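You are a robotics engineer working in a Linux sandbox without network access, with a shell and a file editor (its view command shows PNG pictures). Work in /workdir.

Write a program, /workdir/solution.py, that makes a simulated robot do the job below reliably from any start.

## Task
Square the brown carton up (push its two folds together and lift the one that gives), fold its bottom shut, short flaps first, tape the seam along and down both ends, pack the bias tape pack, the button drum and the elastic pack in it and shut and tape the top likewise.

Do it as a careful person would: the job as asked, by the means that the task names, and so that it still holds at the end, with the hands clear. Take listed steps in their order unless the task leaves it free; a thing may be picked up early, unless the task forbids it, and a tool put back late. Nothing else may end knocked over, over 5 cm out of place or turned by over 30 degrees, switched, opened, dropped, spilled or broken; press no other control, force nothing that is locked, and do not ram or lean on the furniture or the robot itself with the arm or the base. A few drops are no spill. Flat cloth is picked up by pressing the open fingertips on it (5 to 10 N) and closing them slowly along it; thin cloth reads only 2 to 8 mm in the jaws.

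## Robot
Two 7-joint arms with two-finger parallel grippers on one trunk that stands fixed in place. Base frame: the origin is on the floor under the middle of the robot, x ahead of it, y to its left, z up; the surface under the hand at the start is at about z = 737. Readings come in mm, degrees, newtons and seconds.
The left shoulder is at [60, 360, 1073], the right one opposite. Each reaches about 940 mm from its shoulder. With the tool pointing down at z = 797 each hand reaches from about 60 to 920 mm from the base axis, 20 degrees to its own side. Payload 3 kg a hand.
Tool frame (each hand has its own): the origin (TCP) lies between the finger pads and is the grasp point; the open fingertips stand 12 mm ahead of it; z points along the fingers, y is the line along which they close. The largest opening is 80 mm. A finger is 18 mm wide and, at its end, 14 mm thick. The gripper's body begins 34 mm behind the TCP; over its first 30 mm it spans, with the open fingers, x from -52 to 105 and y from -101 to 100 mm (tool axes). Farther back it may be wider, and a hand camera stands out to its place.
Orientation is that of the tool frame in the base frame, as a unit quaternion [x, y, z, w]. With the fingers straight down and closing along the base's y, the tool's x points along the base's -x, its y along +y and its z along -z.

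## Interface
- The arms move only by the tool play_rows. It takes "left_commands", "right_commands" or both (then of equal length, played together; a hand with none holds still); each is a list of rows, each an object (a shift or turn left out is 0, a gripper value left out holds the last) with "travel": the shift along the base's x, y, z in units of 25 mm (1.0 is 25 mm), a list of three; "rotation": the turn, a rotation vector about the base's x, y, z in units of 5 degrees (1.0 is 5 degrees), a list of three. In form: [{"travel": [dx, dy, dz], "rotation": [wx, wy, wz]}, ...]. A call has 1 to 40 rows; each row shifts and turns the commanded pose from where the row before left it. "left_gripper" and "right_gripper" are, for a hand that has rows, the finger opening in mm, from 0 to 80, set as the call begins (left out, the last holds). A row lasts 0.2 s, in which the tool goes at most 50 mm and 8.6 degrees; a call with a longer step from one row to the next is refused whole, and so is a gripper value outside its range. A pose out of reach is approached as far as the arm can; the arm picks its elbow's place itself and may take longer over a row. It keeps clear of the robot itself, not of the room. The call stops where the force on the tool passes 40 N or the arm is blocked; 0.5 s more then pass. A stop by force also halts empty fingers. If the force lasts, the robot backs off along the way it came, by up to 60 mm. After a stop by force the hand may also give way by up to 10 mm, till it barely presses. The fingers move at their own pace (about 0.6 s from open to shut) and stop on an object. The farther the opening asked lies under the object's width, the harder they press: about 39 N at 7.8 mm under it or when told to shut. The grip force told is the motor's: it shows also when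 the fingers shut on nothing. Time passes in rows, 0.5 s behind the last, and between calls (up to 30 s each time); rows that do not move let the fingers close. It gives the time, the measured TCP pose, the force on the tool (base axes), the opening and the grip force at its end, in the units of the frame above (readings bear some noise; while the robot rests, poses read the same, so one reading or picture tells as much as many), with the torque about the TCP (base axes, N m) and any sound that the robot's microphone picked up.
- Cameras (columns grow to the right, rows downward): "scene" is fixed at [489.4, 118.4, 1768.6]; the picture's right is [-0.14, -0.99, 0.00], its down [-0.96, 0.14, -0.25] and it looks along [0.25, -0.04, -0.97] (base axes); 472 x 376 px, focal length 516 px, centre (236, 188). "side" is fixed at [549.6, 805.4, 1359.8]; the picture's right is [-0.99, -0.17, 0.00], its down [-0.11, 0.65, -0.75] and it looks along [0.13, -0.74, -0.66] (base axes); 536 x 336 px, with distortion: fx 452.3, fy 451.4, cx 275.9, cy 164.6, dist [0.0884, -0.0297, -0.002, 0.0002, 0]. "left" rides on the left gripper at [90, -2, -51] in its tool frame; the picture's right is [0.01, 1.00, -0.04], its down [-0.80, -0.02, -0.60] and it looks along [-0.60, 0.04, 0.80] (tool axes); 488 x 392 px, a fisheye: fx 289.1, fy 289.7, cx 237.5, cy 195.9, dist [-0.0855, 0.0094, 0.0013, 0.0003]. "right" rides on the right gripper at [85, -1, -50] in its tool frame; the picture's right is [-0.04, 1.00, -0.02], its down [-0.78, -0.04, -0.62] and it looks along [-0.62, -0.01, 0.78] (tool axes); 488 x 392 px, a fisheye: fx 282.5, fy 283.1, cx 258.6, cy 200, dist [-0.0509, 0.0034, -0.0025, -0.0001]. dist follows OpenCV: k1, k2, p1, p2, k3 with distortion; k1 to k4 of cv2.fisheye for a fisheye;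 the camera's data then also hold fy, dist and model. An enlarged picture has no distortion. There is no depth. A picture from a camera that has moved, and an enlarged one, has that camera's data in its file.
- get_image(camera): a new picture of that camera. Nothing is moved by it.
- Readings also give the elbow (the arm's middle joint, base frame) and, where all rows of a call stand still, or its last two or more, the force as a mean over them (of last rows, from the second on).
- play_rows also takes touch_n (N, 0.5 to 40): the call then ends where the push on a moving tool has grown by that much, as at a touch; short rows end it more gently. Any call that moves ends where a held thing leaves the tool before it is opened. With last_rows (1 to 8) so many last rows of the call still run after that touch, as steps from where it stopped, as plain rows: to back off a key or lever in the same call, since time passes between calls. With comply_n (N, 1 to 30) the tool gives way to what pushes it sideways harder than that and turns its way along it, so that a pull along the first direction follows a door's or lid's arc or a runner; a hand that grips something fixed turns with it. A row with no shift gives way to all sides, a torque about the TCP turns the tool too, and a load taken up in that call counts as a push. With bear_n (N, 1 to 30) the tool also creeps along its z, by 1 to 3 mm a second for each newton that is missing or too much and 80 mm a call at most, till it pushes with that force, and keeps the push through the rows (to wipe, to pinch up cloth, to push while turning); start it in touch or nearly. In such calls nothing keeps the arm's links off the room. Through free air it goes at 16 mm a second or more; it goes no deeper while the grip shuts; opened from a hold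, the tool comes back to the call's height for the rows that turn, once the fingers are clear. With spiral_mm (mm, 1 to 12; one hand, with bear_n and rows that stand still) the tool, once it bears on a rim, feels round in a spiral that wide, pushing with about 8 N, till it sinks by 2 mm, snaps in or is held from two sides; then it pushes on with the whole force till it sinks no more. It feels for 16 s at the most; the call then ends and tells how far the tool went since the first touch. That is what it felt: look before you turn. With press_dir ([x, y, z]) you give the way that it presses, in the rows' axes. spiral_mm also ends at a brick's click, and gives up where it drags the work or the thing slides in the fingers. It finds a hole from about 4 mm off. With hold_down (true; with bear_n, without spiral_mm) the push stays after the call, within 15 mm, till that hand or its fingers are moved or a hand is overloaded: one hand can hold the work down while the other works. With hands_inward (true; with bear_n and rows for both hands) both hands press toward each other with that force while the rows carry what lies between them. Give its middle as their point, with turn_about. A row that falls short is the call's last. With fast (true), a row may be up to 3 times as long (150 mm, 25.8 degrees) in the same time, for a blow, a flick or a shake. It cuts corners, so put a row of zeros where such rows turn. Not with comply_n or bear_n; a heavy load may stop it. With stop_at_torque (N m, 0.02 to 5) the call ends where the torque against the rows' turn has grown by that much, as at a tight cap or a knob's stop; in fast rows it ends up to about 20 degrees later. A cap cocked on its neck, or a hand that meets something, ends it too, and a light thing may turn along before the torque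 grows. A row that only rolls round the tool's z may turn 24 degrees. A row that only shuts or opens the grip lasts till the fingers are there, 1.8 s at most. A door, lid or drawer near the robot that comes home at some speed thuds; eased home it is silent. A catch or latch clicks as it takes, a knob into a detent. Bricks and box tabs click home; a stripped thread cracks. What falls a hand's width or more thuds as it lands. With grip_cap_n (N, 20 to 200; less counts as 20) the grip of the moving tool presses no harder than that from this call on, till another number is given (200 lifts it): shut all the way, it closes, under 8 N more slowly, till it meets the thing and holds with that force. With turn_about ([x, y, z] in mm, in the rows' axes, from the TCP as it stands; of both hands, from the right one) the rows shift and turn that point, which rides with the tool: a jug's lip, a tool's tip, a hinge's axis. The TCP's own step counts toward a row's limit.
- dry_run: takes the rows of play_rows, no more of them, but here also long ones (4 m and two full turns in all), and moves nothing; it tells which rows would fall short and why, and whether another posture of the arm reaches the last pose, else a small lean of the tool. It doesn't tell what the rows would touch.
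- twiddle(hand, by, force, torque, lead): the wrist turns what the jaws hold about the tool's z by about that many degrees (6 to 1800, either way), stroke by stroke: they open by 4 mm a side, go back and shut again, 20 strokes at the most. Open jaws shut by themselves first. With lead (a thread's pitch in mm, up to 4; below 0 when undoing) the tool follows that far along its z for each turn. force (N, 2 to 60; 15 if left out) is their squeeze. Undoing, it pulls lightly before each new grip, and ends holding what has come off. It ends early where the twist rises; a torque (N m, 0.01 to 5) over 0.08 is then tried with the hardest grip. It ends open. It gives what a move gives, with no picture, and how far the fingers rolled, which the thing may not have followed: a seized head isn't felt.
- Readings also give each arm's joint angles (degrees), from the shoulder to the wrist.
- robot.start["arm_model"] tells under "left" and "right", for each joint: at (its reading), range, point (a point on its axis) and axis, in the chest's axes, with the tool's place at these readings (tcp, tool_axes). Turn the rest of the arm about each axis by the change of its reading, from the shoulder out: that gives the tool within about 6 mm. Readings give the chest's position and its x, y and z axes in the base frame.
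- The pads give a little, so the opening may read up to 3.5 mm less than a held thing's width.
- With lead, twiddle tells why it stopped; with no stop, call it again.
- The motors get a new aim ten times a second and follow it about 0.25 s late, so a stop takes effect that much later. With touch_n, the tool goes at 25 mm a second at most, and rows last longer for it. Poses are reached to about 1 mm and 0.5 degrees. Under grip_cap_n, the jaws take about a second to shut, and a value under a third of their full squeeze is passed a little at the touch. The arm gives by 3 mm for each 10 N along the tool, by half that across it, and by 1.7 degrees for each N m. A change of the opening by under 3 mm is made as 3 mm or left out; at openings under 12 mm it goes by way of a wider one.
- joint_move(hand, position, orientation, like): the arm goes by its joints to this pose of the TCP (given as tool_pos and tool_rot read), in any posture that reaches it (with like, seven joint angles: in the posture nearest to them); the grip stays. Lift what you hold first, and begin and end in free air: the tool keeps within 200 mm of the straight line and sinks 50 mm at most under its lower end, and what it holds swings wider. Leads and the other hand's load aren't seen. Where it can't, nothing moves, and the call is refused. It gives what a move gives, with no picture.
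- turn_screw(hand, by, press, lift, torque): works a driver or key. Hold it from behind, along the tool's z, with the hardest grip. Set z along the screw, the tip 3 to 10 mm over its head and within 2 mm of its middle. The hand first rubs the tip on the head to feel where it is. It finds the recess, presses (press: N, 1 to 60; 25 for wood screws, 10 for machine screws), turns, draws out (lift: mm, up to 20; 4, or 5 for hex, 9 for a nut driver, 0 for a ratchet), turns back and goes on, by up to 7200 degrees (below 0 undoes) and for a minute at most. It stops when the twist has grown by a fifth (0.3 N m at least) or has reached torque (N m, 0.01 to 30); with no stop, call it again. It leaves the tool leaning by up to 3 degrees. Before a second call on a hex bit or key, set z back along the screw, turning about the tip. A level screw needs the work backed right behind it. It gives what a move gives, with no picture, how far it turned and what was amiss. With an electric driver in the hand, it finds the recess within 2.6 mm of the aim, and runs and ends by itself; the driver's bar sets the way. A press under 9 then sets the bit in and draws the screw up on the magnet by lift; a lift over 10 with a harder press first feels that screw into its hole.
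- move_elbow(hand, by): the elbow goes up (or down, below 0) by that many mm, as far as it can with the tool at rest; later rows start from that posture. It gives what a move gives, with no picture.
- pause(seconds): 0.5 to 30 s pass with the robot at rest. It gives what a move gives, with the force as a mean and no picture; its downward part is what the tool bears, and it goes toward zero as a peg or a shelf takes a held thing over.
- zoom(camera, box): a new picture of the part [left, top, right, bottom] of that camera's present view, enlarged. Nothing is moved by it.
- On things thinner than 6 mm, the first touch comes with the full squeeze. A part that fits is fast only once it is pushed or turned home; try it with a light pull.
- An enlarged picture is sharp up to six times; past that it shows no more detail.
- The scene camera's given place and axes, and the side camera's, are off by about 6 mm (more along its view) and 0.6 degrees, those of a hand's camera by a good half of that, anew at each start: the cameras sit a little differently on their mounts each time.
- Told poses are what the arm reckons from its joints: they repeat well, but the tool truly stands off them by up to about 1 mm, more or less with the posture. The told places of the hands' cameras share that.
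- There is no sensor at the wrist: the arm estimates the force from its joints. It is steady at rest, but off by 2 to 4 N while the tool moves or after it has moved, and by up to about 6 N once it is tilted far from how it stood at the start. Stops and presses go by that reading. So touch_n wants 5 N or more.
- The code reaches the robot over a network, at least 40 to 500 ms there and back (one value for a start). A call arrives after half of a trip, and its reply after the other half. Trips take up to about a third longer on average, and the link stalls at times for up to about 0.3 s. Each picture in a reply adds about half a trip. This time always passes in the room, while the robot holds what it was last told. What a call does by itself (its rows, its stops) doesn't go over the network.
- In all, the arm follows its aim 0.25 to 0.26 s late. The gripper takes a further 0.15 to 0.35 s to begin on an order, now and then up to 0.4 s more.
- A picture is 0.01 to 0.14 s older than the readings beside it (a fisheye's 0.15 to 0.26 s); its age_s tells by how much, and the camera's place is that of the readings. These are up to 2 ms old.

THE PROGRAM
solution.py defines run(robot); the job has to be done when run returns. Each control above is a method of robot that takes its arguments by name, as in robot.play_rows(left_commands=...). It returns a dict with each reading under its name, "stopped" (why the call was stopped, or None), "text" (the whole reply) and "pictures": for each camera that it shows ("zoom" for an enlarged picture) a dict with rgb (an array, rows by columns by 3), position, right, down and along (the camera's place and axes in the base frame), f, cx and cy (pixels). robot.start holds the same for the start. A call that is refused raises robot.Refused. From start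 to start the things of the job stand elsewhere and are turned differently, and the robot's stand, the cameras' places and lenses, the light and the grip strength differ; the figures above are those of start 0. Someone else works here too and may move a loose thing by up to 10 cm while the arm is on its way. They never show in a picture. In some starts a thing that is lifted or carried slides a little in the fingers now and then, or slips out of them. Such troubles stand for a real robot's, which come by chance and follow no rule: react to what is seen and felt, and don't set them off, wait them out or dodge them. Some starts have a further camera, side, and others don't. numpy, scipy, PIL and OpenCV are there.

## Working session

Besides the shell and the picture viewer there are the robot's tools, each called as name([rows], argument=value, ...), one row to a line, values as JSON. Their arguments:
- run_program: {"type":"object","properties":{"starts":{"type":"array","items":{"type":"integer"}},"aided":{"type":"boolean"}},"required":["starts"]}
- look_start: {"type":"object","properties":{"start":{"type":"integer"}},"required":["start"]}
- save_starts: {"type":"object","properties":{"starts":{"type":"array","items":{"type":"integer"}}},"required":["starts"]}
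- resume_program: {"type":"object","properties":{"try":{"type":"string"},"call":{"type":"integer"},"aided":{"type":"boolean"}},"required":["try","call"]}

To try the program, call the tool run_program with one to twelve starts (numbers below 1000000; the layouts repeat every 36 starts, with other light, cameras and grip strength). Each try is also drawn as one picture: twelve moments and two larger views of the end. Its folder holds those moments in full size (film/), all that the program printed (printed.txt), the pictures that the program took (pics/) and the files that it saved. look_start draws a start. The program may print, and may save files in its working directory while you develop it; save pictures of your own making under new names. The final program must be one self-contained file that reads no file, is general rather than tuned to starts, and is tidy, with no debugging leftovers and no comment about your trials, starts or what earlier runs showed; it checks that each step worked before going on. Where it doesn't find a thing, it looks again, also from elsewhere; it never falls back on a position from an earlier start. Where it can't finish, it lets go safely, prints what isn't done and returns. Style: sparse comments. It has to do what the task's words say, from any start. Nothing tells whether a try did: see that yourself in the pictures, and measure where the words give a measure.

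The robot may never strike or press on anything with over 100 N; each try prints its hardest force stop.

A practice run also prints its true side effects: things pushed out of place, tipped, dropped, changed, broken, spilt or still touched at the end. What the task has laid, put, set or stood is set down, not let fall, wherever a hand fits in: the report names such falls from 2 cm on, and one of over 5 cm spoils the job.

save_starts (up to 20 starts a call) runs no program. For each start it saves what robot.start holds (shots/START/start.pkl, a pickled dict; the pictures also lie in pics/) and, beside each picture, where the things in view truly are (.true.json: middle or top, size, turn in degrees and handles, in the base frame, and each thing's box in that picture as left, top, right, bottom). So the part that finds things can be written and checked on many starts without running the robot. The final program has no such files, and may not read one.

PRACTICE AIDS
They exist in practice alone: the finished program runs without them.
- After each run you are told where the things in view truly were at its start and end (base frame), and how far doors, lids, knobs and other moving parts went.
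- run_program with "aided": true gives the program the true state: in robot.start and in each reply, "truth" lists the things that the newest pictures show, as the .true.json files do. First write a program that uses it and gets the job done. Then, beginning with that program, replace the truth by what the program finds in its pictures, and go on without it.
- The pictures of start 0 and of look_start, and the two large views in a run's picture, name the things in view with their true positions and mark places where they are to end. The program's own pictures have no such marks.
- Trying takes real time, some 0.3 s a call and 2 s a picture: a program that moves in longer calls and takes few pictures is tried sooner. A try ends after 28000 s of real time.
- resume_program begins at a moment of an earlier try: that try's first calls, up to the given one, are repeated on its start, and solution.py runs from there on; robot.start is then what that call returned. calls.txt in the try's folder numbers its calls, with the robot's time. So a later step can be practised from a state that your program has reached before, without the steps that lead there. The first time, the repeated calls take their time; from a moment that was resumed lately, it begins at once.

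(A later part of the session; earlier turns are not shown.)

```bash
cd /workdir && ls && wc -l src/* && cat lg.sh mv.sh pic.sh lf.sh && ls -d runs/* 2>/dev/null | tail -8
```

```text
__pycache__
build.py
cmp.py
dev.py
ed.py
exp
final_v1.py
gaps.py
k2.py
k3.py
k4.py
k5.py
k6.py
k7.py
k8.py
k9.py
kin.py
last.sh
lf.sh
lg.sh
lib.py
m.png
m2.png
mk.sh
mock.py
mont.py
mv.sh
pic.sh
pics
rect.py
runs
shots
sm.sh
solution.py
src
src_v1
start0
t1.py
vt
  103 src/10_math.py
   89 src/20_view.py
  164 src/30_find.py
   90 src/35_carton.py
  151 src/40_rig.py
  255 src/50_job.py
  163 src/55_fold.py
  156 src/58_gun.py
  111 src/60_tape.py
  135 src/65_pack.py
   11 src/90_run.py
 1428 total
#!/bin/bash
# lg.sh [run-prefix] : logs of the last batch
p=${1:-$(ls runs | tail -1 | cut -c1-3)}
for d in runs/$p*; do echo "## $d"; grep -v "${X:-^$}" $d/log.txt | grep "${G:-.}" | cut -c1-${W:-190} | tail -${N:-60}; done; date
#!/bin/bash
# mv.sh run from to [fields]
awk -v a=$2 -v b=$3 '$1>=a && $1<=b' runs/$1*/moves.txt | grep -v get_image | cut -d'#' -f${4:-1} | sed -E 's/-0([] ,])/0\1/g; s/ [BT]\[([01?] ?){4}\]//g; s/ B\[(90 ?|\? ?){4}\]//g' | cut -c1-${W:-200}
#!/bin/bash
# pic.sh run call... -> files of the pictures taken by these calls
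r=$1; shift
for c in "$@"; do n=$(awk -v c=$c '$1<=c && /get_image/ {k++} END {print k}' runs/$r*/moves.txt); ls runs/$r*/pics/*.png | grep -v /000_ | sed -n ${n}p; done
f () 
{ 
    W=400 ./mv.sh $1 $2 $3 $4 | sed -E 's/ R [-0-9,]+ F[-0-9,]+ w[0-9]+//; s/W8[0-9] //; s/ T\[[^]]*\]//; s/ t90//; s/ [-0-9]+,[-0-9]+,[-0-9]+,[-0-9]+,[-0-9]+,[-0-9]+,[-0-9]+ #/ #/' | cut -c1-190
}
f "$@"
runs/086_start44
runs/086_start47
runs/087_start37
runs/087_start44
runs/087_start47
runs/087_start52
runs/087_start53
runs/087_start62
```

```bash
cd /workdir && cat src/40_rig.py src/50_job.py
```

```text
class Arm:
    """The kinematics of one arm."""

    def __init__(self, model, chest):
        self.at, self.axes, self.points = vec(*model['at']), unit(model['axis']), np.array(model['point']) + chest
        self.tcp, self.turn = vec(*model['tcp']) + chest, np.array(model['tool_axes']).T
        self.low, self.high = np.array(model['range']).T
        self.shoulder = self.points[0]

    def forward(self, joints):
        turn, shift, axes, points = np.eye(3), np.zeros(3), [], []
        for axis, point, angle in zip(self.axes, self.points, joints - self.at):
            axes.append(turn @ axis)
            points.append(turn @ point + shift)
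            turn = turn @ rot(axis, angle)
            shift = points[-1] - turn @ point
        return turn @ self.tcp + shift, turn @ self.turn, np.array(axes), np.array(points)

    def posture(self, pose, roll=-45):
        """Joint angles with the elbow up that give a pose, and their least distance from the joints' ends."""
        joints = vec(10, 20, 0, 110, 0, 60, roll)
        for _ in range(60):
            pos, turn, axes, points = self.forward(joints)
            error = np.r_[(pose[0] - pos) / 300, np.radians(rotvec(pose[1] @ turn.T))]
            jacobian = np.vstack([np.cross(axes, pos - points).T / 300, axes.T])
            inverse = jacobian.T @ np.linalg.inv(jacobian @ jacobian.T + 1e-4 * np.eye(6))
            upright = -0.5 * np.radians(joints[2]) * np.eye(7)[2]
            step = np.degrees(inverse @ (error - jacobian @ upright) + upright)
            joints = joints + step * min(1, 15 / (abs(step).max() + 1e-9))
            joints[:6] = np.clip(joints, self.low, self.high)[:6]
            if abs(step).max() < 0.1:
                break
        middle = (self.low[6] + self.high[6]) / 2
        joints[6] = middle + wrap(joints[6] - middle)
        margin = min(*(joints - self.low), *(self.high - joints), joints[3] - 30)
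        return joints, margin if norm(error) < 0.01 else -300 * norm(error)


class Rig:
    """Both arms and the cameras. A pose is a pair of a position and an orientation matrix."""

    def __init__(self, robot):
        self.robot, self.now, self.heard, self.settled = robot, robot.start, '', True
        self.arms = {h: Arm(robot.start['arm_model'][h], vec(*robot.start['chest position'])) for h in HANDS}
        self.aims = {h: self.pose(h) for h in HANDS}
        self.tones, self.shifts = {}, {}

    def pose(self, hand):
        return vec(*self.now[hand + '_tool_pos']), Rotation.from_quat(self.now[hand + '_tool_rot']).as_matrix()

    def force(self, hand):
        return vec(*self.now[hand + '_wrist_force'])

    def width(self, hand):
        return self.now[hand + '_grip_width']

    def reachable(self, hand, pose):
        """A pose in free air, moved as far as it would stretch or cramp the arm."""
        arm = self.arms[hand]
        out = (pose[0] - arm.shoulder) * (1, 1, 0)
        ease = unit(out) * np.sign(450 - norm(out))
        return next((p for p in (shifted(pose, ease * d) for d in range(0, 300, 10)) if 38 < arm.posture(p)[0][3] < 167), pose)

    def go(self, left=(), right=(), step=45, turn=8, still=0, opening=None, **options):
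        """Lead the hands through their poses in step; tells whether a touch that was asked for ended it."""
        paths = {h: path for h, path in zip(HANDS, (left, right)) if path}
        rows = {h: [] for h in paths}
        for i in range(max(map(len, paths.values()))):
            goals = {h: path[min(i, len(path) - 1)] for h, path in paths.items()}
            moves = {h: (p - self.aims[h][0], rotvec(r @ self.aims[h][1].T)) for h, (p, r) in goals.items()}
            n = int(max(max(norm(a) / step, norm(b) / turn) for a, b in moves.values())) + 1
            for h, (a, b) in moves.items():
                rows[h] += [{'travel': (a / n / 25).tolist(), 'rotation': (b / n / 5).tolist()}] * n
            self.aims.update(goals)
        rows = {h: r + [{'travel': [0, 0, 0]}] * still for h, r in rows.items()}
        grips = {} if opening is None else {h + '_gripper': float(w) for h, w in zip(paths, np.clip(opening, (0, 0), 80))}
        for i in range(0, max(map(len, rows.values())), 40):
            self.now = self.robot.play_rows(**{h + '_commands': r[i:i + 40] for h, r in rows.items()}, **grips, **options)
            self.heard += ' '.join(line for line in self.now['text'].split('\n') if 'heard' in line)
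            self.settled, grips = still > 1, {}
            if self.now['stopped']:
                return self.after_stop({h: [self.aims[h]] for h in HANDS if h not in paths}, 'touch_n' in options)
        if 'out of reach' in self.now['text'] and any(norm(self.pose(h)[0] - self.aims[h][0]) > 6 for h in paths):
            self.aims.update({h: self.pose(h) for h in paths})
            raise Failed('a pose is out of reach')
        return False

    def after_stop(self, idle, feeling):
        """A stop slackens both arms; a hand that only held something down takes up its pressure again."""
        why, slipped = self.now['stopped'], 'left the tool' in self.now['text']
        self.aims = {h: self.pose(h) for h in HANDS}
        if any(norm(path[0][0] - self.aims[h][0]) > 2 for h, path in idle.items()):
            self.go(**idle, step=3)
        if slipped or not feeling:
            raise (Slipped if slipped else Failed)(why)
        return True

    def move(self, hand, *poses, **options):
        return self.go(**{hand: poses}, **options)

    def both(self, *pairs, **options):
        return self.go(*zip(*pairs), **options)

    def nudge(self, hand, shift, **options):
        return self.move(hand, shifted(self.aims[hand], shift), **options)

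    def grip(self, hand, opening, **options):
        self.move(hand, self.aims[hand], opening=opening, still=5, **options)
        return self.width(hand)

    def swing(self, hand, pose):
        """Go through free air by the joints, which also unwinds the wrist and raises the elbow."""
        arm = self.arms[hand]
        joints, _ = arm.posture(pose)
        for _ in range(3):
            try:
                self.now = self.robot.joint_move(hand=hand, position=pose[0].tolist(), like=joints.tolist(),
                                                 orientation=Rotation.from_matrix(pose[1]).as_quat().tolist())
            except self.robot.Refused:
                continue
            self.aims[hand], self.settled = self.pose(hand), False
            return self.after_stop({}, False) if self.now['stopped'] else None
        way = np.linspace(self.now[hand + '_joint angles'], joints, 9)[1:-1]
        places = np.linspace(self.aims[hand][0], pose[0], 9)[1:-1]
        return self.move(hand, *((place, arm.forward(q)[1]) for place, q in zip(places, way)), pose)

    def raise_elbow(self, hand):
        if abs(self.now[hand + '_joint angles'][2]) > 22:
            self.now, self.settled = self.robot.move_elbow(hand=hand, by=150), False

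    def look(self, camera):
        if not self.settled:
            self.now, self.settled = self.robot.pause(seconds=0.5), True
        view = View(self.robot.get_image(camera=camera)['pictures'][camera], self.tones.get(camera))
        self.tones[camera] = view.tone
        if camera in self.shifts:
            view.eye += self.pose(camera)[1] @ self.shifts[camera] if camera in HANDS else self.shifts[camera]
        return view


def shifted(pose, shift):
    return pose[0] + shift, pose[1]


def touching(point, normal, turn, opening=0, side=None):
    """The pose in which the fingertips, or only the one toward side, meet a plane at this point."""
    spans = (-opening / 2 - 13.5, opening / 2 + 13.5) if side is None else np.sign(turn[:, 1] @ side) * (opening / 2 + vec(0, 13.5))
    tips = block((-9, 9), spans, [12]) @ turn.T
    gaps = tips @ normal - (tips @ normal).min()
    lead = np.average(tips - np.outer(gaps, normal), 0, np.exp(-gaps))
    return point - lead, turn
TIP = 12.4
RIM_UPSIDE_DOWN, RIM_UPRIGHT = 173, 99.5
BODY = np.vstack([block((-22, 22), np.linspace(-103, 103, 7), (-34, -112)), block((-57, 65, 110), (-40, 0, 40), (-46, -100)),
                  disc(0, 0, 52, (-150, -210), 8)])
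PACK_LEAN = 8
PLACES = {'bias tape pack': (-27, 8), 'button drum': (39, 14), 'elastic pack': (-24, 38)}


class Job:
    """The carton's frame has u along its seam, to the right or away, and its origin level with the upper flaps' creases."""

    def __init__(self, robot):
        self.rig = Rig(robot)
        self.table, self.flat, self.opened, self.box, self.gun = 737.0, None, 0, None, None
        self.gun_home, self.hold, self.laid = None, None, set()
        self.taken_at, self.goods, self.tumbled = None, {}, set()
        self.bench, self.lay_at, self.fold_at, self.tape_at, self.turn_at = None, None, None, None, None

    def steps(self):
        return [
            ('find the carton and the tape gun', self.survey),
            ('slide the carton into reach', self.slide),
            ('square the carton up', self.square),
            ('stand it upside down', self.stand_up),
            ('fold the short bottom flaps', lambda: self.fold_short_flaps(0)),
            ('fold the long bottom flaps', lambda: self.fold_long_flaps(False)),
            ('tape the bottom', self.tape),
            ('turn the carton over', self.turn_over),
            ('open it wide', self.open_wide),
            *((f'pack the {name}', lambda name=name: self.pack(name)) for name in GOODS),
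            ('fold the short top flaps', lambda: self.fold_short_flaps(-66)),
            ('fold the long top flaps', lambda: self.fold_long_flaps(True)),
            ('tape the top', self.tape),
        ]

    def lift_hands(self, height=300, hands=HANDS):
        rig = self.rig
        rig.go(**{h: [rig.reachable(h, self.raised(rig.aims[h], height))] for h in hands}, step=25)

    def within_reach(self, hand, point, reach=750):
        out = (point - self.rig.arms[hand].shoulder) * (1, 1, 0)
        return point - unit(out) * max(norm(out) - reach, 0)

    def travel(self, pair):
        """Bring both hands to these poses, by the joints where they have far to turn."""
        rig = self.rig
        if all(norm(rotvec(pose[1] @ rig.aims[h][1].T)) < 95 and abs(rig.now[h + '_joint angles'][2]) < 35 for h, pose in zip(HANDS, pair)):
            rig.both(pair)
        else:
            for hand, pose in zip(HANDS, pair):
                rig.swing(hand, pose)

    def veer(self, hand, pose, **options):
        """Take a hand, pointing down, to a pose the way round that its wrist allows."""
        (a, start), (b, end), middle = self.rig.aims[hand], pose, {'left': -50, 'right': 70}[hand]
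        first, last = (middle + wrap(np.degrees(np.arctan2(-r[1, 0], -r[0, 0])) - middle) for r in (start, end))
        halfway = [((a + b) / 2, rot(Z, (last - first) / 2) @ start)] if abs(last - first) > 120 else []
        self.rig.move(hand, *(self.rig.reachable(hand, p) for p in (*halfway, pose)), **options)

    def in_carton(self, points):
        return np.maximum((124, 92) - abs(self.box.local(points))[:, :2], 0).min(1)

    def intrusion(self, pose):
        """How far a hand that is low over the table would reach into the standing carton."""
        return self.in_carton(pose[0] + BODY @ pose[1].T).max()

    def watch(self, middle, half, height, yaw=0):
        """Look at a place from its left and from its right."""
        at = Frame(*middle[:2], yaw, self.table)
        self.travel([(self.within_reach(h, at(0, s * half, height)), down(yaw - s * 90)) for h, s in zip(HANDS, (1, -1))])
        return [self.rig.look(h) for h in HANDS]

    def overview(self, n=0):
        x, y, yaw = ((430, 0, 25), (480, 110, 40), (480, -110, 10))[n % 3]
        self.travel([(vec(x, y + 520, 1120), down(-yaw)), (vec(x, y - 330, 1120), down(yaw))])
        return [self.rig.look(camera) for camera in ('left', 'right', 'scene')]

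    def survey(self):
        rig = self.rig
        shots = {h: [(View(rig.now['pictures'][h]), *rig.pose(h), rig.width(h))] for h in HANDS}
        for hand, view in zip(HANDS, self.overview()):
            rig.shifts[hand] = camera_shift(shots[hand] + [(view, *rig.pose(hand), rig.width(hand))])
        self.map_bench()

    def map_bench(self):
        for n in range(3):
            views = self.overview(n)
            self.flat = find_flat(views, self.table)
            self.gun = find_gun(views[0], self.table) or find_gun(views[2], self.table)
            if self.flat and self.gun:
                break
        else:
            raise Failed('the tape gun is not in sight' if self.flat else 'the carton is not in sight')
        close = fit_flat(self.watch(self.flat.origin, 170, 190), self.flat, True, (30, 20, 10, 5))
        by_scene = close and fit_flat(views[2:], self.flat.at(close.origin[2]))
        if by_scene and norm(close.origin - by_scene.origin) < 45:
            self.flat, self.table = close, close.origin[2]
            views[2].eye += close.origin - by_scene.origin
            self.rig.shifts['scene'] = views[2].eye - views[2].pic['position']
        self.bench = bench = Bench(views, self.flat, self.gun)
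        self.tape_at = bench.spot(np.vstack([patch(-260, 130, -100, 100), patch(130, 225, 20, 120), patch(-20, 60, 100, 220)]),
                                  Frame(550, 100, 15, self.table), range(540, 561, 10), range(20, 161, 10), [15], 130)
        lane = self.tape_at.origin[1]
        self.turn_at = bench.spot(np.vstack([patch(-130, 130, -100, 160), patch(-70, 70, -200, 200)]), Frame(530, lane, 10, self.table),
                                  range(500, 561, 10), np.arange(-60, 41, 10) + lane, [10], 130)
        self.fold_at = bench.spot(np.vstack([patch(-135, 135, -90, 135), patch(-235, 235, 20, 70)]), Frame(470, lane, -90, self.table),
                                  range(400, 521, 10), np.arange(-40, 41, 10) + lane, [-90], 100)
        self.lay_at = bench.spot(np.vstack([patch(-215, 215, -130, 130), patch(-345, 345, -30, 30), patch(-280, -215, -105, 105)]),
                                 Frame(490, 60, -90, self.table), range(380, 541, 15), range(-60, 181, 15), (-96, -90, -84), 100)

    def see_flat(self):
        for _ in range(4):
            if self.opened < 10:
                found = fit_flat(self.watch(self.flat.origin, 170, 170), self.flat)
            else:
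                found, self.opened = fit_tube(self.watch(self.flat(-60, 0, 0), 230, 280), self.flat)
            if found is None:
                self.map_bench()
                continue
            moved, self.flat = norm(found.origin - self.flat.origin), found
            if moved < 30:
                return
        raise Failed('the flat carton is not in sight')

    def feel(self, hand, depth):
        """Lower a hand until its fingertips touch; gives the height of what they touch."""
        if not self.rig.nudge(hand, -depth * Z, step=2, touch_n=7):
            raise Failed('the fingers met nothing')
        return self.rig.pose(hand)[0][2] - TIP

    def slide(self, within=20):
        for _ in range(7):
            self.see_flat()
            if self.opened > 40 or norm((self.flat.origin - self.lay_at.origin)[:2]) + abs(wrap(self.flat.yaw - self.lay_at.yaw)) * 2 < within:
                return
            route = self.bench.route(self.flat, self.lay_at)
            whole = abs(route[-1].yaw - self.flat.yaw)
            share = whole / np.ceil(whole / 62 + 1e-6)
            self.drag([self.flat] + [f for f in route if abs(f.yaw - self.flat.yaw) < share + 1])
        raise Failed('the carton does not slide')

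    def drag(self, frames):
        """Slide the flat carton through these frames under a fingertip of each hand."""
        rig = self.rig
        spots = block(range(-160, 161, 20), range(-105, 106, 35), [0])
        tracks = np.array([f.place(spots) for f in frames])
        strain = [np.maximum(abs(np.linalg.norm((tracks - rig.arms[h].shoulder)[..., :2], axis=2) - 525).max(0) - 230, 0)
                  + np.maximum(25 - self.bench.inset(tracks).min(0), 0) for h in HANDS]
        apart = (tracks[:, :, None, 1] - tracks[:, None, :, 1]).min(0)
        cost = (20 * (strain[0][:, None] + strain[1] + np.maximum(225 - apart, 0))
                + np.linalg.norm(spots[:, None] + spots, axis=2) + np.linalg.norm(spots[:, None] - spots, axis=2) / 2)
        pair = spots[list(np.unravel_index(cost.argmin(), cost.shape))]
        middle = (frames[0].yaw + frames[-1].yaw) / 2

        def poses(frame, heights):
            return [(vec(*frame.place(p)[:2], z), down(frame.yaw - middle - s * 90)) for p, z, s in zip(pair, heights, (1, -1))]

        rig.both(poses(frames[0], [self.table + 110] * 2), poses(frames[0], [self.table + 38] * 2), opening=0, step=25, still=1)
        tops = vec(*(self.feel(h, 36) for h in HANDS))
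        self.table = tops.mean() - 10.5
        rig.both(poses(frames[0], tops + TIP - 3.5), step=2)
        self.flat = frames[-1].at(self.table)
        try:
            rig.both(*(poses(f, tops + TIP - 3.5) for f in frames[1:]), step=18, turn=5)
        except Failed as trouble:
            print('Sliding stopped:', trouble)
        self.lift_hands(110)

    def square(self):
        for _ in range(4):
            try:
                self.open_tube()
            except Failed as trouble:
                print('Squaring stopped:', trouble)
                self.rig.nudge('right', self.flat.u * 70 + Z * 10, step=10)
            self.lift_hands(260)
            self.opened = 75
            self.slide(within=35)
            if self.opened > 60:
                return
        raise Failed('the carton does not stay open')

    def open_tube(self):
        """Push the folds together, lift the one that gives, then bend the creases past square so that they stay."""
        rig, flat = self.rig, self.flat

        def stop(u, w, lean=0):
            return self.flat(-u, 0, w), rot(flat.v, -lean) @ down(flat.yaw)

        def lever(u, w):
            return self.flat(u, 0, w), down(flat.yaw + 180)

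        def arc(angle, out=0):
            return lever(44 + 150 * cos(angle) + out, 10 + 150 * sin(angle))

        def hook(angle, press=-1, out=0):
            lean = np.interp(angle, (84, 104), (12, 2))
            tip = self.flat(150 * cos(angle) - 49 + out, 0, 8 + 150 * sin(angle) - press)
            return touching(tip, Z, aim(-flat.u * sin(lean) - Z * cos(lean), -flat.v), 80, -flat.u)

        shut = self.opened < 12
        rig.both(*((stop(207, w), lever(207, w if shut else 170)) for w in (170, 30)), opening=40, step=25, still=1)
        level = self.feel('left', 28)
        if abs(level - self.table) > 5.5:
            raise Failed('a finger came down on the carton')
        self.table, self.flat = level, flat.at(level)
        if shut:
            rig.both((stop(207, 13.5), lever(207, 14)), step=5)
            rig.both((stop(197, 13.5), lever(197, 14)), (stop(186, 13.5), lever(186, 17.5)), step=3)
            if (rig.force('right') - rig.force('left')) @ flat.u < 18:
                raise Failed('the folds are not between the fingers')
            rig.move('right', *(lever(184 - w * w / 300, 17.5 + w) for w in (4, 12, 20, 30, 40)), step=3)
            rig.move('left', stop(193, 13.5))
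            rig.move('right', *map(arc, (20, 30, 45)), step=8)
            rig.move('left', stop(194, 15.5, 3), stop(200, 17, 25), turn=2.5)
            rig.move('right', *map(arc, (60, 75, 60, 45, 35, 25)), arc(25, 30), lever(215, 125), step=10)
        else:
            rig.move('left', stop(215, 30, 25), stop(215, 17, 25), stop(200, 17, 25), step=8)
        low = 19 if shut else self.opened - 5
        rig.move('right', hook(low, -50, 16), opening=80)
        rig.move('right', hook(low, 0, 16), *map(hook, np.linspace(low, 55, 4)), step=8)
        rig.move('left', stop(199, 21, 30))
        rig.move('right', hook(70, 1), hook(84, 10), step=8)
        rig.move('left', stop(214, 31, 30), stop(219, 90, 30), stop(310, 230, 30), step=25)
        rig.move('right', hook(94, 10), *(hook(angle, 8) for angle in (104, 118, 133, 118, 104, 86)), hook(74, -8), hook(68, -50), step=9)

    def see_box(self, guess, lane):
        """Find the standing carton near a guess; gives how far it is out of square."""
        for half, height, spread in ((235, 300, 24), (300, 380, 120)):
            found, skew = fit_box(self.watch(guess.origin, half, height, lane), guess, self.table, spread)
            if found:
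                self.box = found
                return skew
        raise Failed('the carton is not where it was set')

    def stand_up(self):
        rig, flat = self.rig, self.flat
        middle, goal = flat(-75 + 116 * cos(self.opened) / sin(self.opened), 0, 120), self.fold_at.at(self.table)

        def clamp(point, gap, roll, u):
            return [(point + s * u * (124 + gap), aim(-s * u, rot(-u, roll - 12) @ Z)) for s in (-1, 1)]

        self.travel(clamp(middle + Z * 160, 70, 0, flat.u))
        rig.both(clamp(middle + Z * 70, 30, 0, flat.u), clamp(middle, 20, 0, flat.u), opening=40, step=25)
        self.squeeze(clamp(middle, -3, 0, flat.u))
        rig.both(clamp(middle + Z * 90, -3, 0, flat.u), *(clamp(goal(0, 44, w), -3, 90, goal.u) for w in (210, 140)), step=15)
        rig.both(clamp(goal(0, 44, 126), -3, 90, goal.u), step=3)
        rig.both(clamp(goal(0, 44, 127), 25, 90, goal.u), step=8)
        rig.both(clamp(goal(0, 44, 200), 30, 70, goal.u), clamp(goal(0, 44, 320), 100, 0, goal.u))
        self.see_box(goal.at(self.table + RIM_UPSIDE_DOWN), 0)

    def squeeze(self, pair):
        self.rig.both(pair, step=4)
        if (self.rig.force('left') - self.rig.force('right')) @ unit(pair[0][0] - pair[1][0]) < 10:
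            raise Failed('the carton is not between the hands')
```

```bash
cd /workdir && cat src/58_gun.py src/60_tape.py src/65_pack.py src/90_run.py
```

```text
    def gun_grasp(self, gun):
        """The pose on the gun's handle, leaning sideways where a neighbour asks for it."""
        left, right = (self.bench.room(gun.place(patch(-20, 0, v, v + 20))).min() < 6 for v in (85, -105))
        return gun(0, 0, 33), rot(gun.u, 7 * left - 7 * right) @ rot(gun.v, -18) @ down(gun.yaw)

    def clash(self, pose):
        """How far a hand would reach into the carton, the table or what stands on it."""
        points = pose[0] + BODY @ pose[1].T
        height = points[:, 2] - self.table
        return max(*self.in_carton(points), *np.minimum(6 - self.bench.room(points), 80 - height), *(6 - height))

    def clear_pose(self, gun, poses):
        """The first of these poses that the left hand can take beside the lying gun."""
        def on_roll(pose):
            points = (pose[0] + BODY @ pose[1].T - gun.part(vec(76, 26, 29))) @ gun.turn
            return ((np.hypot(*points.T[:2]) < 62) & (abs(points[:, 2]) < 36)).any()

        clear = (p for p in poses if p[0][0] > 320 and not self.clash(p) and not on_roll(p))
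        return next((p for p in clear if self.rig.arms['left'].posture(p)[1] > 5), None)

    def cramp(self, gun):
        """How little room there is for the gun and a hand on it at this place."""
        points = gun.place(GUN_ROOM)
        overhang = max(110 - self.bench.inset(gun(60, 0, 0)), 0)
        return self.bench.crowding(points, 10) + 10 * norm(self.in_carton(points))**2 + 50 * overhang**2

    def look_for_gun(self):
        rig, fits = self.rig, []
        self.lift_hands(380, ['left'])
        for x, y, yaw in ((450, 250, 0), (630, 280, 0), (380, 190, -30), (520, 430, -30)):
            rig.swing('left', (vec(x, self.tape_at.origin[1] + y, self.table + 380), down(yaw) @ rot(Y, 18)))
            for camera in ('left', 'scene'):
                fits.append(find_fallen_gun(rig.look(camera), self.table))
                if fits[-1][1] > 1:
                    return fits[-1][0]
        gun, quality = max(fits, key=lambda f: f[1])
        if quality < 0.65:
            raise Failed('the tape gun is not in sight')
        return gun

    def fetch_gun(self):
        rig = self.rig
        self.bench.measure(self.bench.free)
        for _ in range(7):
            gun, self.gun = self.gun or self.look_for_gun(), None
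            pose = self.gun_grasp(gun)
            if self.gun_home and (gun.rest != 'plate' or self.intrusion(pose) or rig.arms['left'].posture(pose)[1] < 0):
                self.free_gun(gun)
                continue
            self.hover(pose, 56)
            self.gun = find_gun(rig.look('left'), self.table)
            if self.gun and norm(gun.origin - self.gun.origin) < 20 and self.grip_gun():
                return
        raise Failed('the tape gun could not be picked up')

    def hover(self, pose, opening):
        self.veer('left', self.raised(pose, self.rig.aims['left'][0][2] - self.table), opening=opening)
        self.rig.move('left', shifted(pose, Z * 130))

    def reach_handle(self, pose):
        self.rig.move('left', shifted(pose, Z * 45), step=25, still=1)
        return not self.rig.move('left', pose, step=5, touch_n=12) or self.rig.pose('left')[0][2] < pose[0][2] + 5

    def grip_gun(self):
        rig, pose = self.rig, self.gun_grasp(self.gun)
        if self.reach_handle(pose):
            rig.grip('left', 30)
            rig.nudge('left', self.gun.u * 18, step=4)
            if 17 < rig.grip('left', 0, grip_cap_n=200) < 27:
                self.gun_home, self.hold = self.gun_home or self.gun, (vec(12, 0, 33), rot(Y, -17) @ down(0))
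            else:
                rig.grip('left', 56)
        rig.move('left', shifted(pose, Z * 100), step=20)
        return self.hold is not None

    def free_gun(self, gun):
        """Hoist a gun that lies badly, or drag it into the open where its handle cannot be taken."""
        pose = self.clear_pose(gun, ((gun.part(vec(-78, 0, 29)) + 3 * Z, rot(gun.u, cant) @ rot(gun.v, lean) @ down(gun.yaw + side))
                                     for cant in (0, 10, -10) for lean in (-20, 0, 20) for side in (0, 180)))
        return self.hoist_gun(gun, pose) if pose else self.drag_gun(gun)

    def drag_gun(self, gun):
        """Slide the gun with the fingertips on its roll, or tip it onto its plate where it would only roll."""
        def cost(way):
            return norm(way) + sum(k * self.cramp(Frame(*(gun.origin + k * way)[:2], *gun.state[2:])) for k in (0.3, 0.9))

        rig, roll = self.rig, gun.part(GUN_ROLL)
        way = min(np.vstack([disc(0, 0, radius, [0]) for radius in (60, 100, 140)]), key=cost)
        way, lead = (-70 * gun.turn[:, 2], 20) if gun.rest == 'roll' and unit(way) @ gun.u > 0.4 else (way, -14)
        top = vec(*roll.mean(0)[:2], roll[:, 2].max()) + lead * unit(way)
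        pose = self.clear_pose(gun, (touching(top, Z, down(yaw) @ rot(Y, lean))
                                     for lean in (0, -20, -35, -50) for yaw in sorted(range(-195, 100, 15), key=abs)))
        if pose is None:
            raise Failed('the tape gun is out of reach')
        self.hover(pose, 0)
        rig.move('left', shifted(pose, Z * 25), step=20, still=2)
        self.feel('left', 45)
        rig.nudge('left', -Z * 6, step=3)
        rig.nudge('left', way, step=8)
        rig.nudge('left', Z * 90)

    def hoist_gun(self, gun, pose):
        """Lift the gun by the end of its handle, so that it hangs, and lay it down the right way up."""
        rig = self.rig
        self.hover(pose, 62)
        if self.reach_handle(pose) and rig.grip('left', 0, grip_cap_n=20) > 15:
            self.hold = vec(-78, 0, 29), gun.turn.T @ pose[1]
            rig.move('left', shifted(pose, gun.u * 30 + Z * 120), rig.reachable('left', shifted(pose, gun.u * 110 + Z * 290)), step=20)
        self.give_up_gun()

    def lay_gun(self, across):
        """Lower the hanging gun onto its head and draw it out flat; across is the jaws' line in the gun's axes."""
        rig, box = self.rig, self.box
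        side, tilt = 180 * (across[1] + across[2] < 0), 45 * (abs(across[2]) > 0.7)

        def arc(spot, angle):
            turn = rot(spot.u, tilt * (angle == 0)) @ rot(spot.v, -0.35 * angle) @ down(spot.yaw + side)
            return spot(185 - 275 * cos(angle), 0, 33 + tilt / 2 * cos(angle) + 270 * sin(angle)), turn

        spots = [Frame(*s, self.table) for s in block(range(480, 661, 30), box.origin[1] + np.arange(200, 441, 20), (-15, 0, 15, 30))]
        spot = min(spots, key=lambda s: self.cramp(s) + 50 * self.clash(arc(s, 0))**2 + norm(box.local(s.origin)[:2] - (60, 260)))
        pos, turn = self.raised(rig.aims['left'], 380)
        self.veer('left', (pos, turn), step=25)
        self.veer('left', (pos + box.v * max(220 - box.local(pos)[1], 0), aim(-Z, np.cross(Z, turn[:, 1]))), step=25, turn=6)
        self.veer('left', self.raised(arc(spot, 85), 380), step=25, turn=6)
        rig.move('left', *(arc(spot, angle) for angle in (85, 60, 40, 20, 1, 0)), step=15, turn=5, grip_cap_n=20)
        rig.grip('left', 50)
        rig.nudge('left', -45 * rig.aims['left'][1][:, 2], step=15)

    def check_hold(self):
        """The end of the handle has to lie under the hand's camera."""
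        maps = self.rig.look('left').maps
        if np.maximum(maps['red'], maps['dark'] > 0.99)[:30].mean() < 0.2:
            raise Slipped('the tape gun has slid in the fingers')

    def over_gun_home(self, height):
        return shifted(self.gun_grasp(self.gun_home), self.gun_home.u * 12 + Z * height)

    def return_gun(self):
        rig = self.rig
        rig.move('left', self.over_gun_home(100), self.over_gun_home(25), step=25, turn=6, still=1)
        rig.move('left', self.over_gun_home(-4), step=3, touch_n=9)
        if rig.width('left') < 15:
            raise Slipped('the hand is empty')
        rig.grip('left', 56)
        self.gun, self.hold = self.gun_home, None
        self.lift_hands(hands=['left'])

    def give_up_gun(self):
        """Lay the gun down in the open if it is still in the fingers, and go clear."""
        self.gun = None
        if self.hold and self.rig.grip('left', 0) > 15:
            self.lay_gun(self.hold[1][:, 1])
        self.hold = None
        self.rig.grip('left', 62)
        self.lift_hands(380, ['left'])
    def roller(self, u, w, steep, v=0):
        """The left hand's pose that puts the gun's roller at this place, with the gun pointing down so steeply."""
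        ahead = -self.box.u * cos(steep) - Z * sin(steep)
        gun = np.column_stack([ahead, np.cross(self.box.v, ahead), self.box.v])
        return self.box(u, v, w) + gun @ (self.hold[0] - GUN_ROLLER), gun @ self.hold[1]

    def roll(self, *places, stretch=None, **options):
        """Lead the roller through these places; tells whether tape has been heard to unwind on this stretch."""
        self.rig.heard = ''
        self.rig.move('left', *(self.roller(*p) for p in places), **options)
        if self.rig.width('left') < 15:
            raise Slipped('the hand is empty')
        if stretch and 'rip' in self.rig.heard:
            self.laid.add(stretch)
        return stretch in self.laid

    def beside_seam(self, height):
        return touching(self.box(30, -56, 6 + height), Z, aim(self.box.v * sin(35) - Z * cos(35), -self.box.v))

    def tape_wall(self, side, heights, depths, steep, step):
        """Roll along an end wall bit by bit, and press deeper where the tape is not heard to take."""
        for w in heights:
            for i, depth in enumerate(depths):
                run_up = [(side * 140, w, steep)] * 2 if i and side < 0 else []
                droop = 7 * np.clip(self.rig.width('left') - GUN_WIDTH, 0, 6) if side > 0 else 0
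                if self.roll(*run_up, (side * depth, w + droop, steep), stretch=(side, w), step=step, still=2):
                    depths = depths[i:]
                    break
        if sum((side, w) in self.laid for w in heights) < 2:
            raise Failed('the tape does not take on an end of the carton')

    def tape_near_end(self):
        self.roll((-160, 45, 88), (-150, -14, 92), (-142, -39, 92), step=20)
        self.tape_wall(-1, (-39, -22, -3), (113, 106, 99), 92, 43)
        self.roll((-124, 4, 92), (-122, 28, 92), step=6)

    def tape_seam(self):
        rig, roll = self.rig, self.roll
        roll((-107, 32, 94), step=20, still=2)
        free = rig.force('left')[2]
        for w in range(16, 0, -3):
            roll((-107, w, 94), step=4, still=2)
            if rig.force('left')[2] > free + 7:
                break
        rise = rig.pose('left')[0][2] - rig.aims['left'][0][2]
        self.hold = self.hold[0] - X * (w + rise - 16.5), self.hold[1]
        if not roll((-50, 12, 94), stretch='start', step=6):
            raise Failed('the tape does not take on the seam')
        rig.nudge('right', Z * 25, step=15)
        rig.move('right', self.beside_seam(14))
        rig.move('right', self.beside_seam(-6), step=3)
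        if not all([roll((u, 12, steep), stretch=u, step=8, turn=5) for u, steep in ((5, 94), (55, 93), (105, 90))]):
            raise Failed('the tape does not run along the seam')

    def tape_far_end(self):
        """Push the carton nearer with the roller, so that the gun has room to lie low, and roll down the far end."""
        rig, roll = self.rig, self.roll
        rig.raise_elbow('left')
        roll((110, 17, 80), (112, 19, 40), (133, 19, 37), (138, -4, 37), (138, -20, 37), step=8, turn=5)
        rig.move('right', self.beside_seam(18), step=10)
        way = min(self.box.origin[0] - 385, self.bench.inset(self.box.origin) - 65) / self.box.u[0]
        self.box = Frame(*self.box(-max(way, 0), 0, 0)[:2], *self.box.state[2:])
        rig.both((self.roller(125, -20, 37), self.beside_seam(18)), step=6)
        rig.move('right', self.beside_seam(-6), step=3)
        roll((138, -10, 37), (138, -2, 24), step=10, turn=5, still=1)
        low = np.clip(24 - (rig.arms['left'].high[6] - rig.now['left_joint angles'][6]), 12, 24)
        roll((136, 0, low), turn=5)
        self.tape_wall(1, (-2, -20, -39), range(119, 103, -3), low, 7)
        rig.nudge('left', -Z * 4, step=5)
        roll((138, -42, low), step=5)

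    def run_gun(self, stages):
        """Fetch the gun, straighten it against the carton's side, work off the stages and lay it down again."""
        rig, roll = self.rig, self.roll
        if stages:
            rig.swing('left', (self.box.at(self.table)(0, 215, 240), down(self.box.yaw - 90)))
            self.box = fit_box([rig.look('left')], self.box, self.table, 48)[0] or self.box
        self.fetch_gun()
        if norm(self.gun.origin - self.gun_home.origin) > 60:
            self.lift_hands(self.box.origin[2] - self.table + 60, ['left'])
            self.veer('left', self.raised(self.over_gun_home(0), rig.aims['left'][0][2] - self.table), step=25, turn=6)
        if stages:
            roll((90, -44, 90, 225), step=25, turn=6)
            self.check_hold()
            roll((20, -44, 90, 150), (20, -44, 90, 109), step=12)
            roll((20, -44, 90, 125), (-40, 45, 90, 125), step=20)
            while stages:
                self.check_hold()
                stages[0]()
                del stages[0]
            roll((175, -50, 45), (240, -44, 85), step=12, turn=6)
            roll((250, -44, 90, 225), step=25)
            self.check_hold()
        self.return_gun()

    def tape(self):
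        rig, stages = self.rig, [self.tape_near_end, self.tape_seam, self.tape_far_end]
        self.laid = set()
        rig.move('left', self.raised(shifted(rig.aims['left'], self.box.v * 120), 280))
        for attempt in range(5):
            try:
                if attempt:
                    self.give_up_gun()
                self.run_gun(stages)
                break
            except Failed as trouble:
                print('Taping stopped:', trouble)
        else:
            raise Failed('the seam could not be taped' if stages else 'the tape gun could not be put back')
        rig.nudge('right', Z * 30, step=15)
        rig.move('right', self.raised(shifted(rig.aims['right'], -self.box.v * 150)))
    def see_goods(self, name, views, near, within):
        spot = spot_goods(views[-1], name, self.table, near, within)
        found = None if spot is None else fit_goods(views, name, spot, name in self.tumbled)
        if found:
            self.goods[name] = found
        return found

    def find_goods(self, name):
        """Find one of the goods and those still to be packed after it; gives the picture that shows it."""
        rig, box = self.rig, self.box.at(self.table)
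        for pose in ((vec(430, -250, self.table + 350), down(25)), (box(0, 10, 330), down(0) @ rot(Y, 22)),
                     (vec(560, -180, self.table + 330), down(60)), (vec(400, -60, self.table + 380), down(-30) @ rot(Y, 15))):
            self.veer('right', pose)
            view = rig.look('right')
            if self.see_goods(name, [view], rig.arms['right'].shoulder, 890):
                for other in list(GOODS)[list(GOODS).index(name) + 1:]:
                    self.see_goods(other, [view], self.goods[name][0].origin, 230)
                return view
            self.tumbled.add(name)
        raise Failed(f'the {name} is not in sight')

    def goods_grasp(self, name):
        """The best pose that the right arm can take on one of the goods, its opening and its lean."""
        foot, shape = self.goods[name]
        length, width, height = np.ptp(shape, axis=0)
        others = np.vstack([f.place(patch(*np.sort(s, 0)[[0, -1], :2].T.ravel()) * (1 if len(s) == 8 else 0.85))
                            for n, (f, s) in self.goods.items() if n != name] + [-1000 * X])
        opening, away = min(width + 20, 80), unit((foot.origin - self.tape_at.origin) * Y)
        yaws = [(a + b, b) for a in (0, 180) for b in (0, -12, 12, -24, 24)] if length > width + 5 else [(a, 0) for a in range(0, 360, 15)]
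        choices = []
        for (yaw, twist), lean, cant in itertools.product(yaws, (PACK_LEAN, 20, 33), (0, -8, 8)):
            at = Frame(*foot.origin[:2], foot.yaw + yaw, foot.origin[2])
            point = foot(cos(yaw - twist) * min(length - width, 25) * 0.72 * (twist == 0 and length > 55), 0, height + 1 - lean / 8)
            turn = rot(at.u, cant) @ aim(at.u * sin(lean) - Z * cos(lean), at.u)
            near = abs((others - point) @ at.axes)
            tight = np.clip(np.minimum(20 - near[:, 0], opening / 2 + 20 - near[:, 1]), 0, 15).max() + self.intrusion((point, turn))
            low = abs(at.v @ away) * (8 - cant * np.sign(at.v @ away))
            cost = 8 * tight + 3 * low + abs(cant) + 2 * abs(twist) + 8 * (lean - PACK_LEAN) - 6 * at.u[0]
            choices.append((cost, (point, turn), min(opening + abs(twist) / 2, 80), lean))
        for _, pose, opening, lean in sorted(choices, key=lambda c: c[0]):
            if all(self.rig.arms['right'].posture(shifted(pose, Z * up))[1] > 9 for up in (0, 60)):
                return pose, opening, lean
        raise Failed(f'the {name} is out of reach')

    def pick(self, name, far_view):
        """Grip one of the goods and lift it; gives the hand's lean and where the hand is on it."""
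        rig = self.rig
        for _ in range(4):
            before = self.goods[name][0].origin
            pose, opening, _ = self.goods_grasp(name)
            self.veer('right', self.raised(pose, 240), opening=opening)
            for aside, up in ((0, 105), (90, 150), (-90, 150)):
                self.veer('right', shifted(pose, pose[1][:, 1] * aside + Z * up))
                if self.see_goods(name, [far_view] * (name in self.tumbled) + [rig.look('right')], before, 200):
                    break
            else:
                raise Failed(f'the {name} is no longer there')
            fine, opening, lean = self.goods_grasp(name)
            if norm(self.goods[name][0].origin - before) < 20:
                break
        self.veer('right', shifted(fine, Z * 90), opening=opening)
        rig.move('right', shifted(fine, Z * 32), step=20, still=1)
        if rig.move('right', fine, step=4, touch_n=9) and rig.pose('right')[0][2] > fine[0][2] + 4:
            raise Failed(f'the hand met something above the {name}')
        (foot, shape), at = self.goods[name], rig.pose('right')[0]
        if abs(rig.grip('right', 0, grip_cap_n=20) + 1.5 - np.ptp(shape[:, 1])) > 8:
            rig.grip('right', opening)
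            raise Failed(f'the fingers missed the {name}')
        self.taken_at = rig.pose('right')
        self.lift_hands(200 + np.ptp(shape[:, 2]), ['right'])
        return lean, norm((at - foot.origin)[:2]), at[2] - foot.origin[2]

    def set_down(self, pose, above, early=17):
        """Lower what the right hand holds from this far above a pose until it stands, at most so early, and let go."""
        rig = self.rig
        self.veer('right', self.raised(pose, rig.aims['right'][0][2] - self.table), step=35)
        rig.move('right', shifted(pose, Z * above), step=25, still=1)
        for push in (8, 10):
            if rig.width('right') < 15:
                raise Slipped('the hand is empty')
            if rig.pose('right')[0][2] > pose[0][2] + 14:
                rig.move('right', shifted(pose, -Z * 3), step=5, touch_n=push)
        if rig.pose('right')[0][2] > pose[0][2] + early:
            raise Failed('the hand met something on its way down')
        rig.grip('right', rig.width('right') + 14)
        self.taken_at = None
        self.lift_hands(230, ['right'])

    def put_back(self):
        self.lift_hands(250, ['right'])
        if self.taken_at and self.rig.width('right') > 15:
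            self.set_down(self.taken_at, 40)
        self.taken_at = None

    def pack(self, name):
        for _ in range(6):
            try:
                if self.stow(name):
                    del self.goods[name]
                    return self.see_box(self.box, 0)
            except Failed as trouble:
                print(f'Packing the {name} stopped:', trouble)
                if isinstance(trouble, Slipped) or 'missed' in str(trouble):
                    self.tumbled.add(name)
                self.put_back()
                self.see_box(self.box, 0)
        raise Failed(f'the {name} could not be packed')

    def stow(self, name):
        """Put one of the goods into the carton, or first nearer if it is far; tells whether it is in."""
        view, box = self.find_goods(name), self.box.at(self.table)
        if (abs(box.local(self.goods[name][0].origin)[:2]) < (105, 70)).all():
            return True
        lean, ahead, height = self.pick(name, view)
        if lean > PACK_LEAN:
            foot, (pos, turn) = self.goods[name][0], self.taken_at
            spot = self.bench.spot(patch(-45, 45, -45, 45), Frame(520, -220, 0, self.table), range(380, 641, 20),
                                   np.arange(-420, box.origin[1] - 240, 20), [0], 70)
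            self.set_down((pos + spot.origin - foot.origin, turn), 40)
            return False
        v, floor = PLACES[name]
        self.set_down((box(0, max(v + ahead, -6), floor + height), aim(box.v * sin(lean) - Z * cos(lean), box.v)),
                      185 - floor, 95 - floor - height)
        return True

    def let_go(self):
        """Lay down what the hands hold and take them clear."""
        rig = self.rig
        chores = [self.give_up_gun] if self.hold else []
        chores += [self.put_back] if self.taken_at else []
        for chore in (*chores, *(lambda h=h: rig.grip(h, max(rig.width(h), 40)) for h in HANDS), lambda: self.lift_hands(340)):
            try:
                chore()
            except (Failed, rig.robot.Refused) as trouble:
                print('While letting go:', trouble)
def run(robot):
    job = Job(robot)
    steps = job.steps()
    for i, (_, step) in enumerate(steps):
        try:
            step()
        except (Failed, robot.Refused) as trouble:
            print(f'Stopped: {trouble}. Not done: ' + '; '.join(name for name, _ in steps[i:]))
            job.let_go()
            return
    print('The carton is packed and taped.')
```

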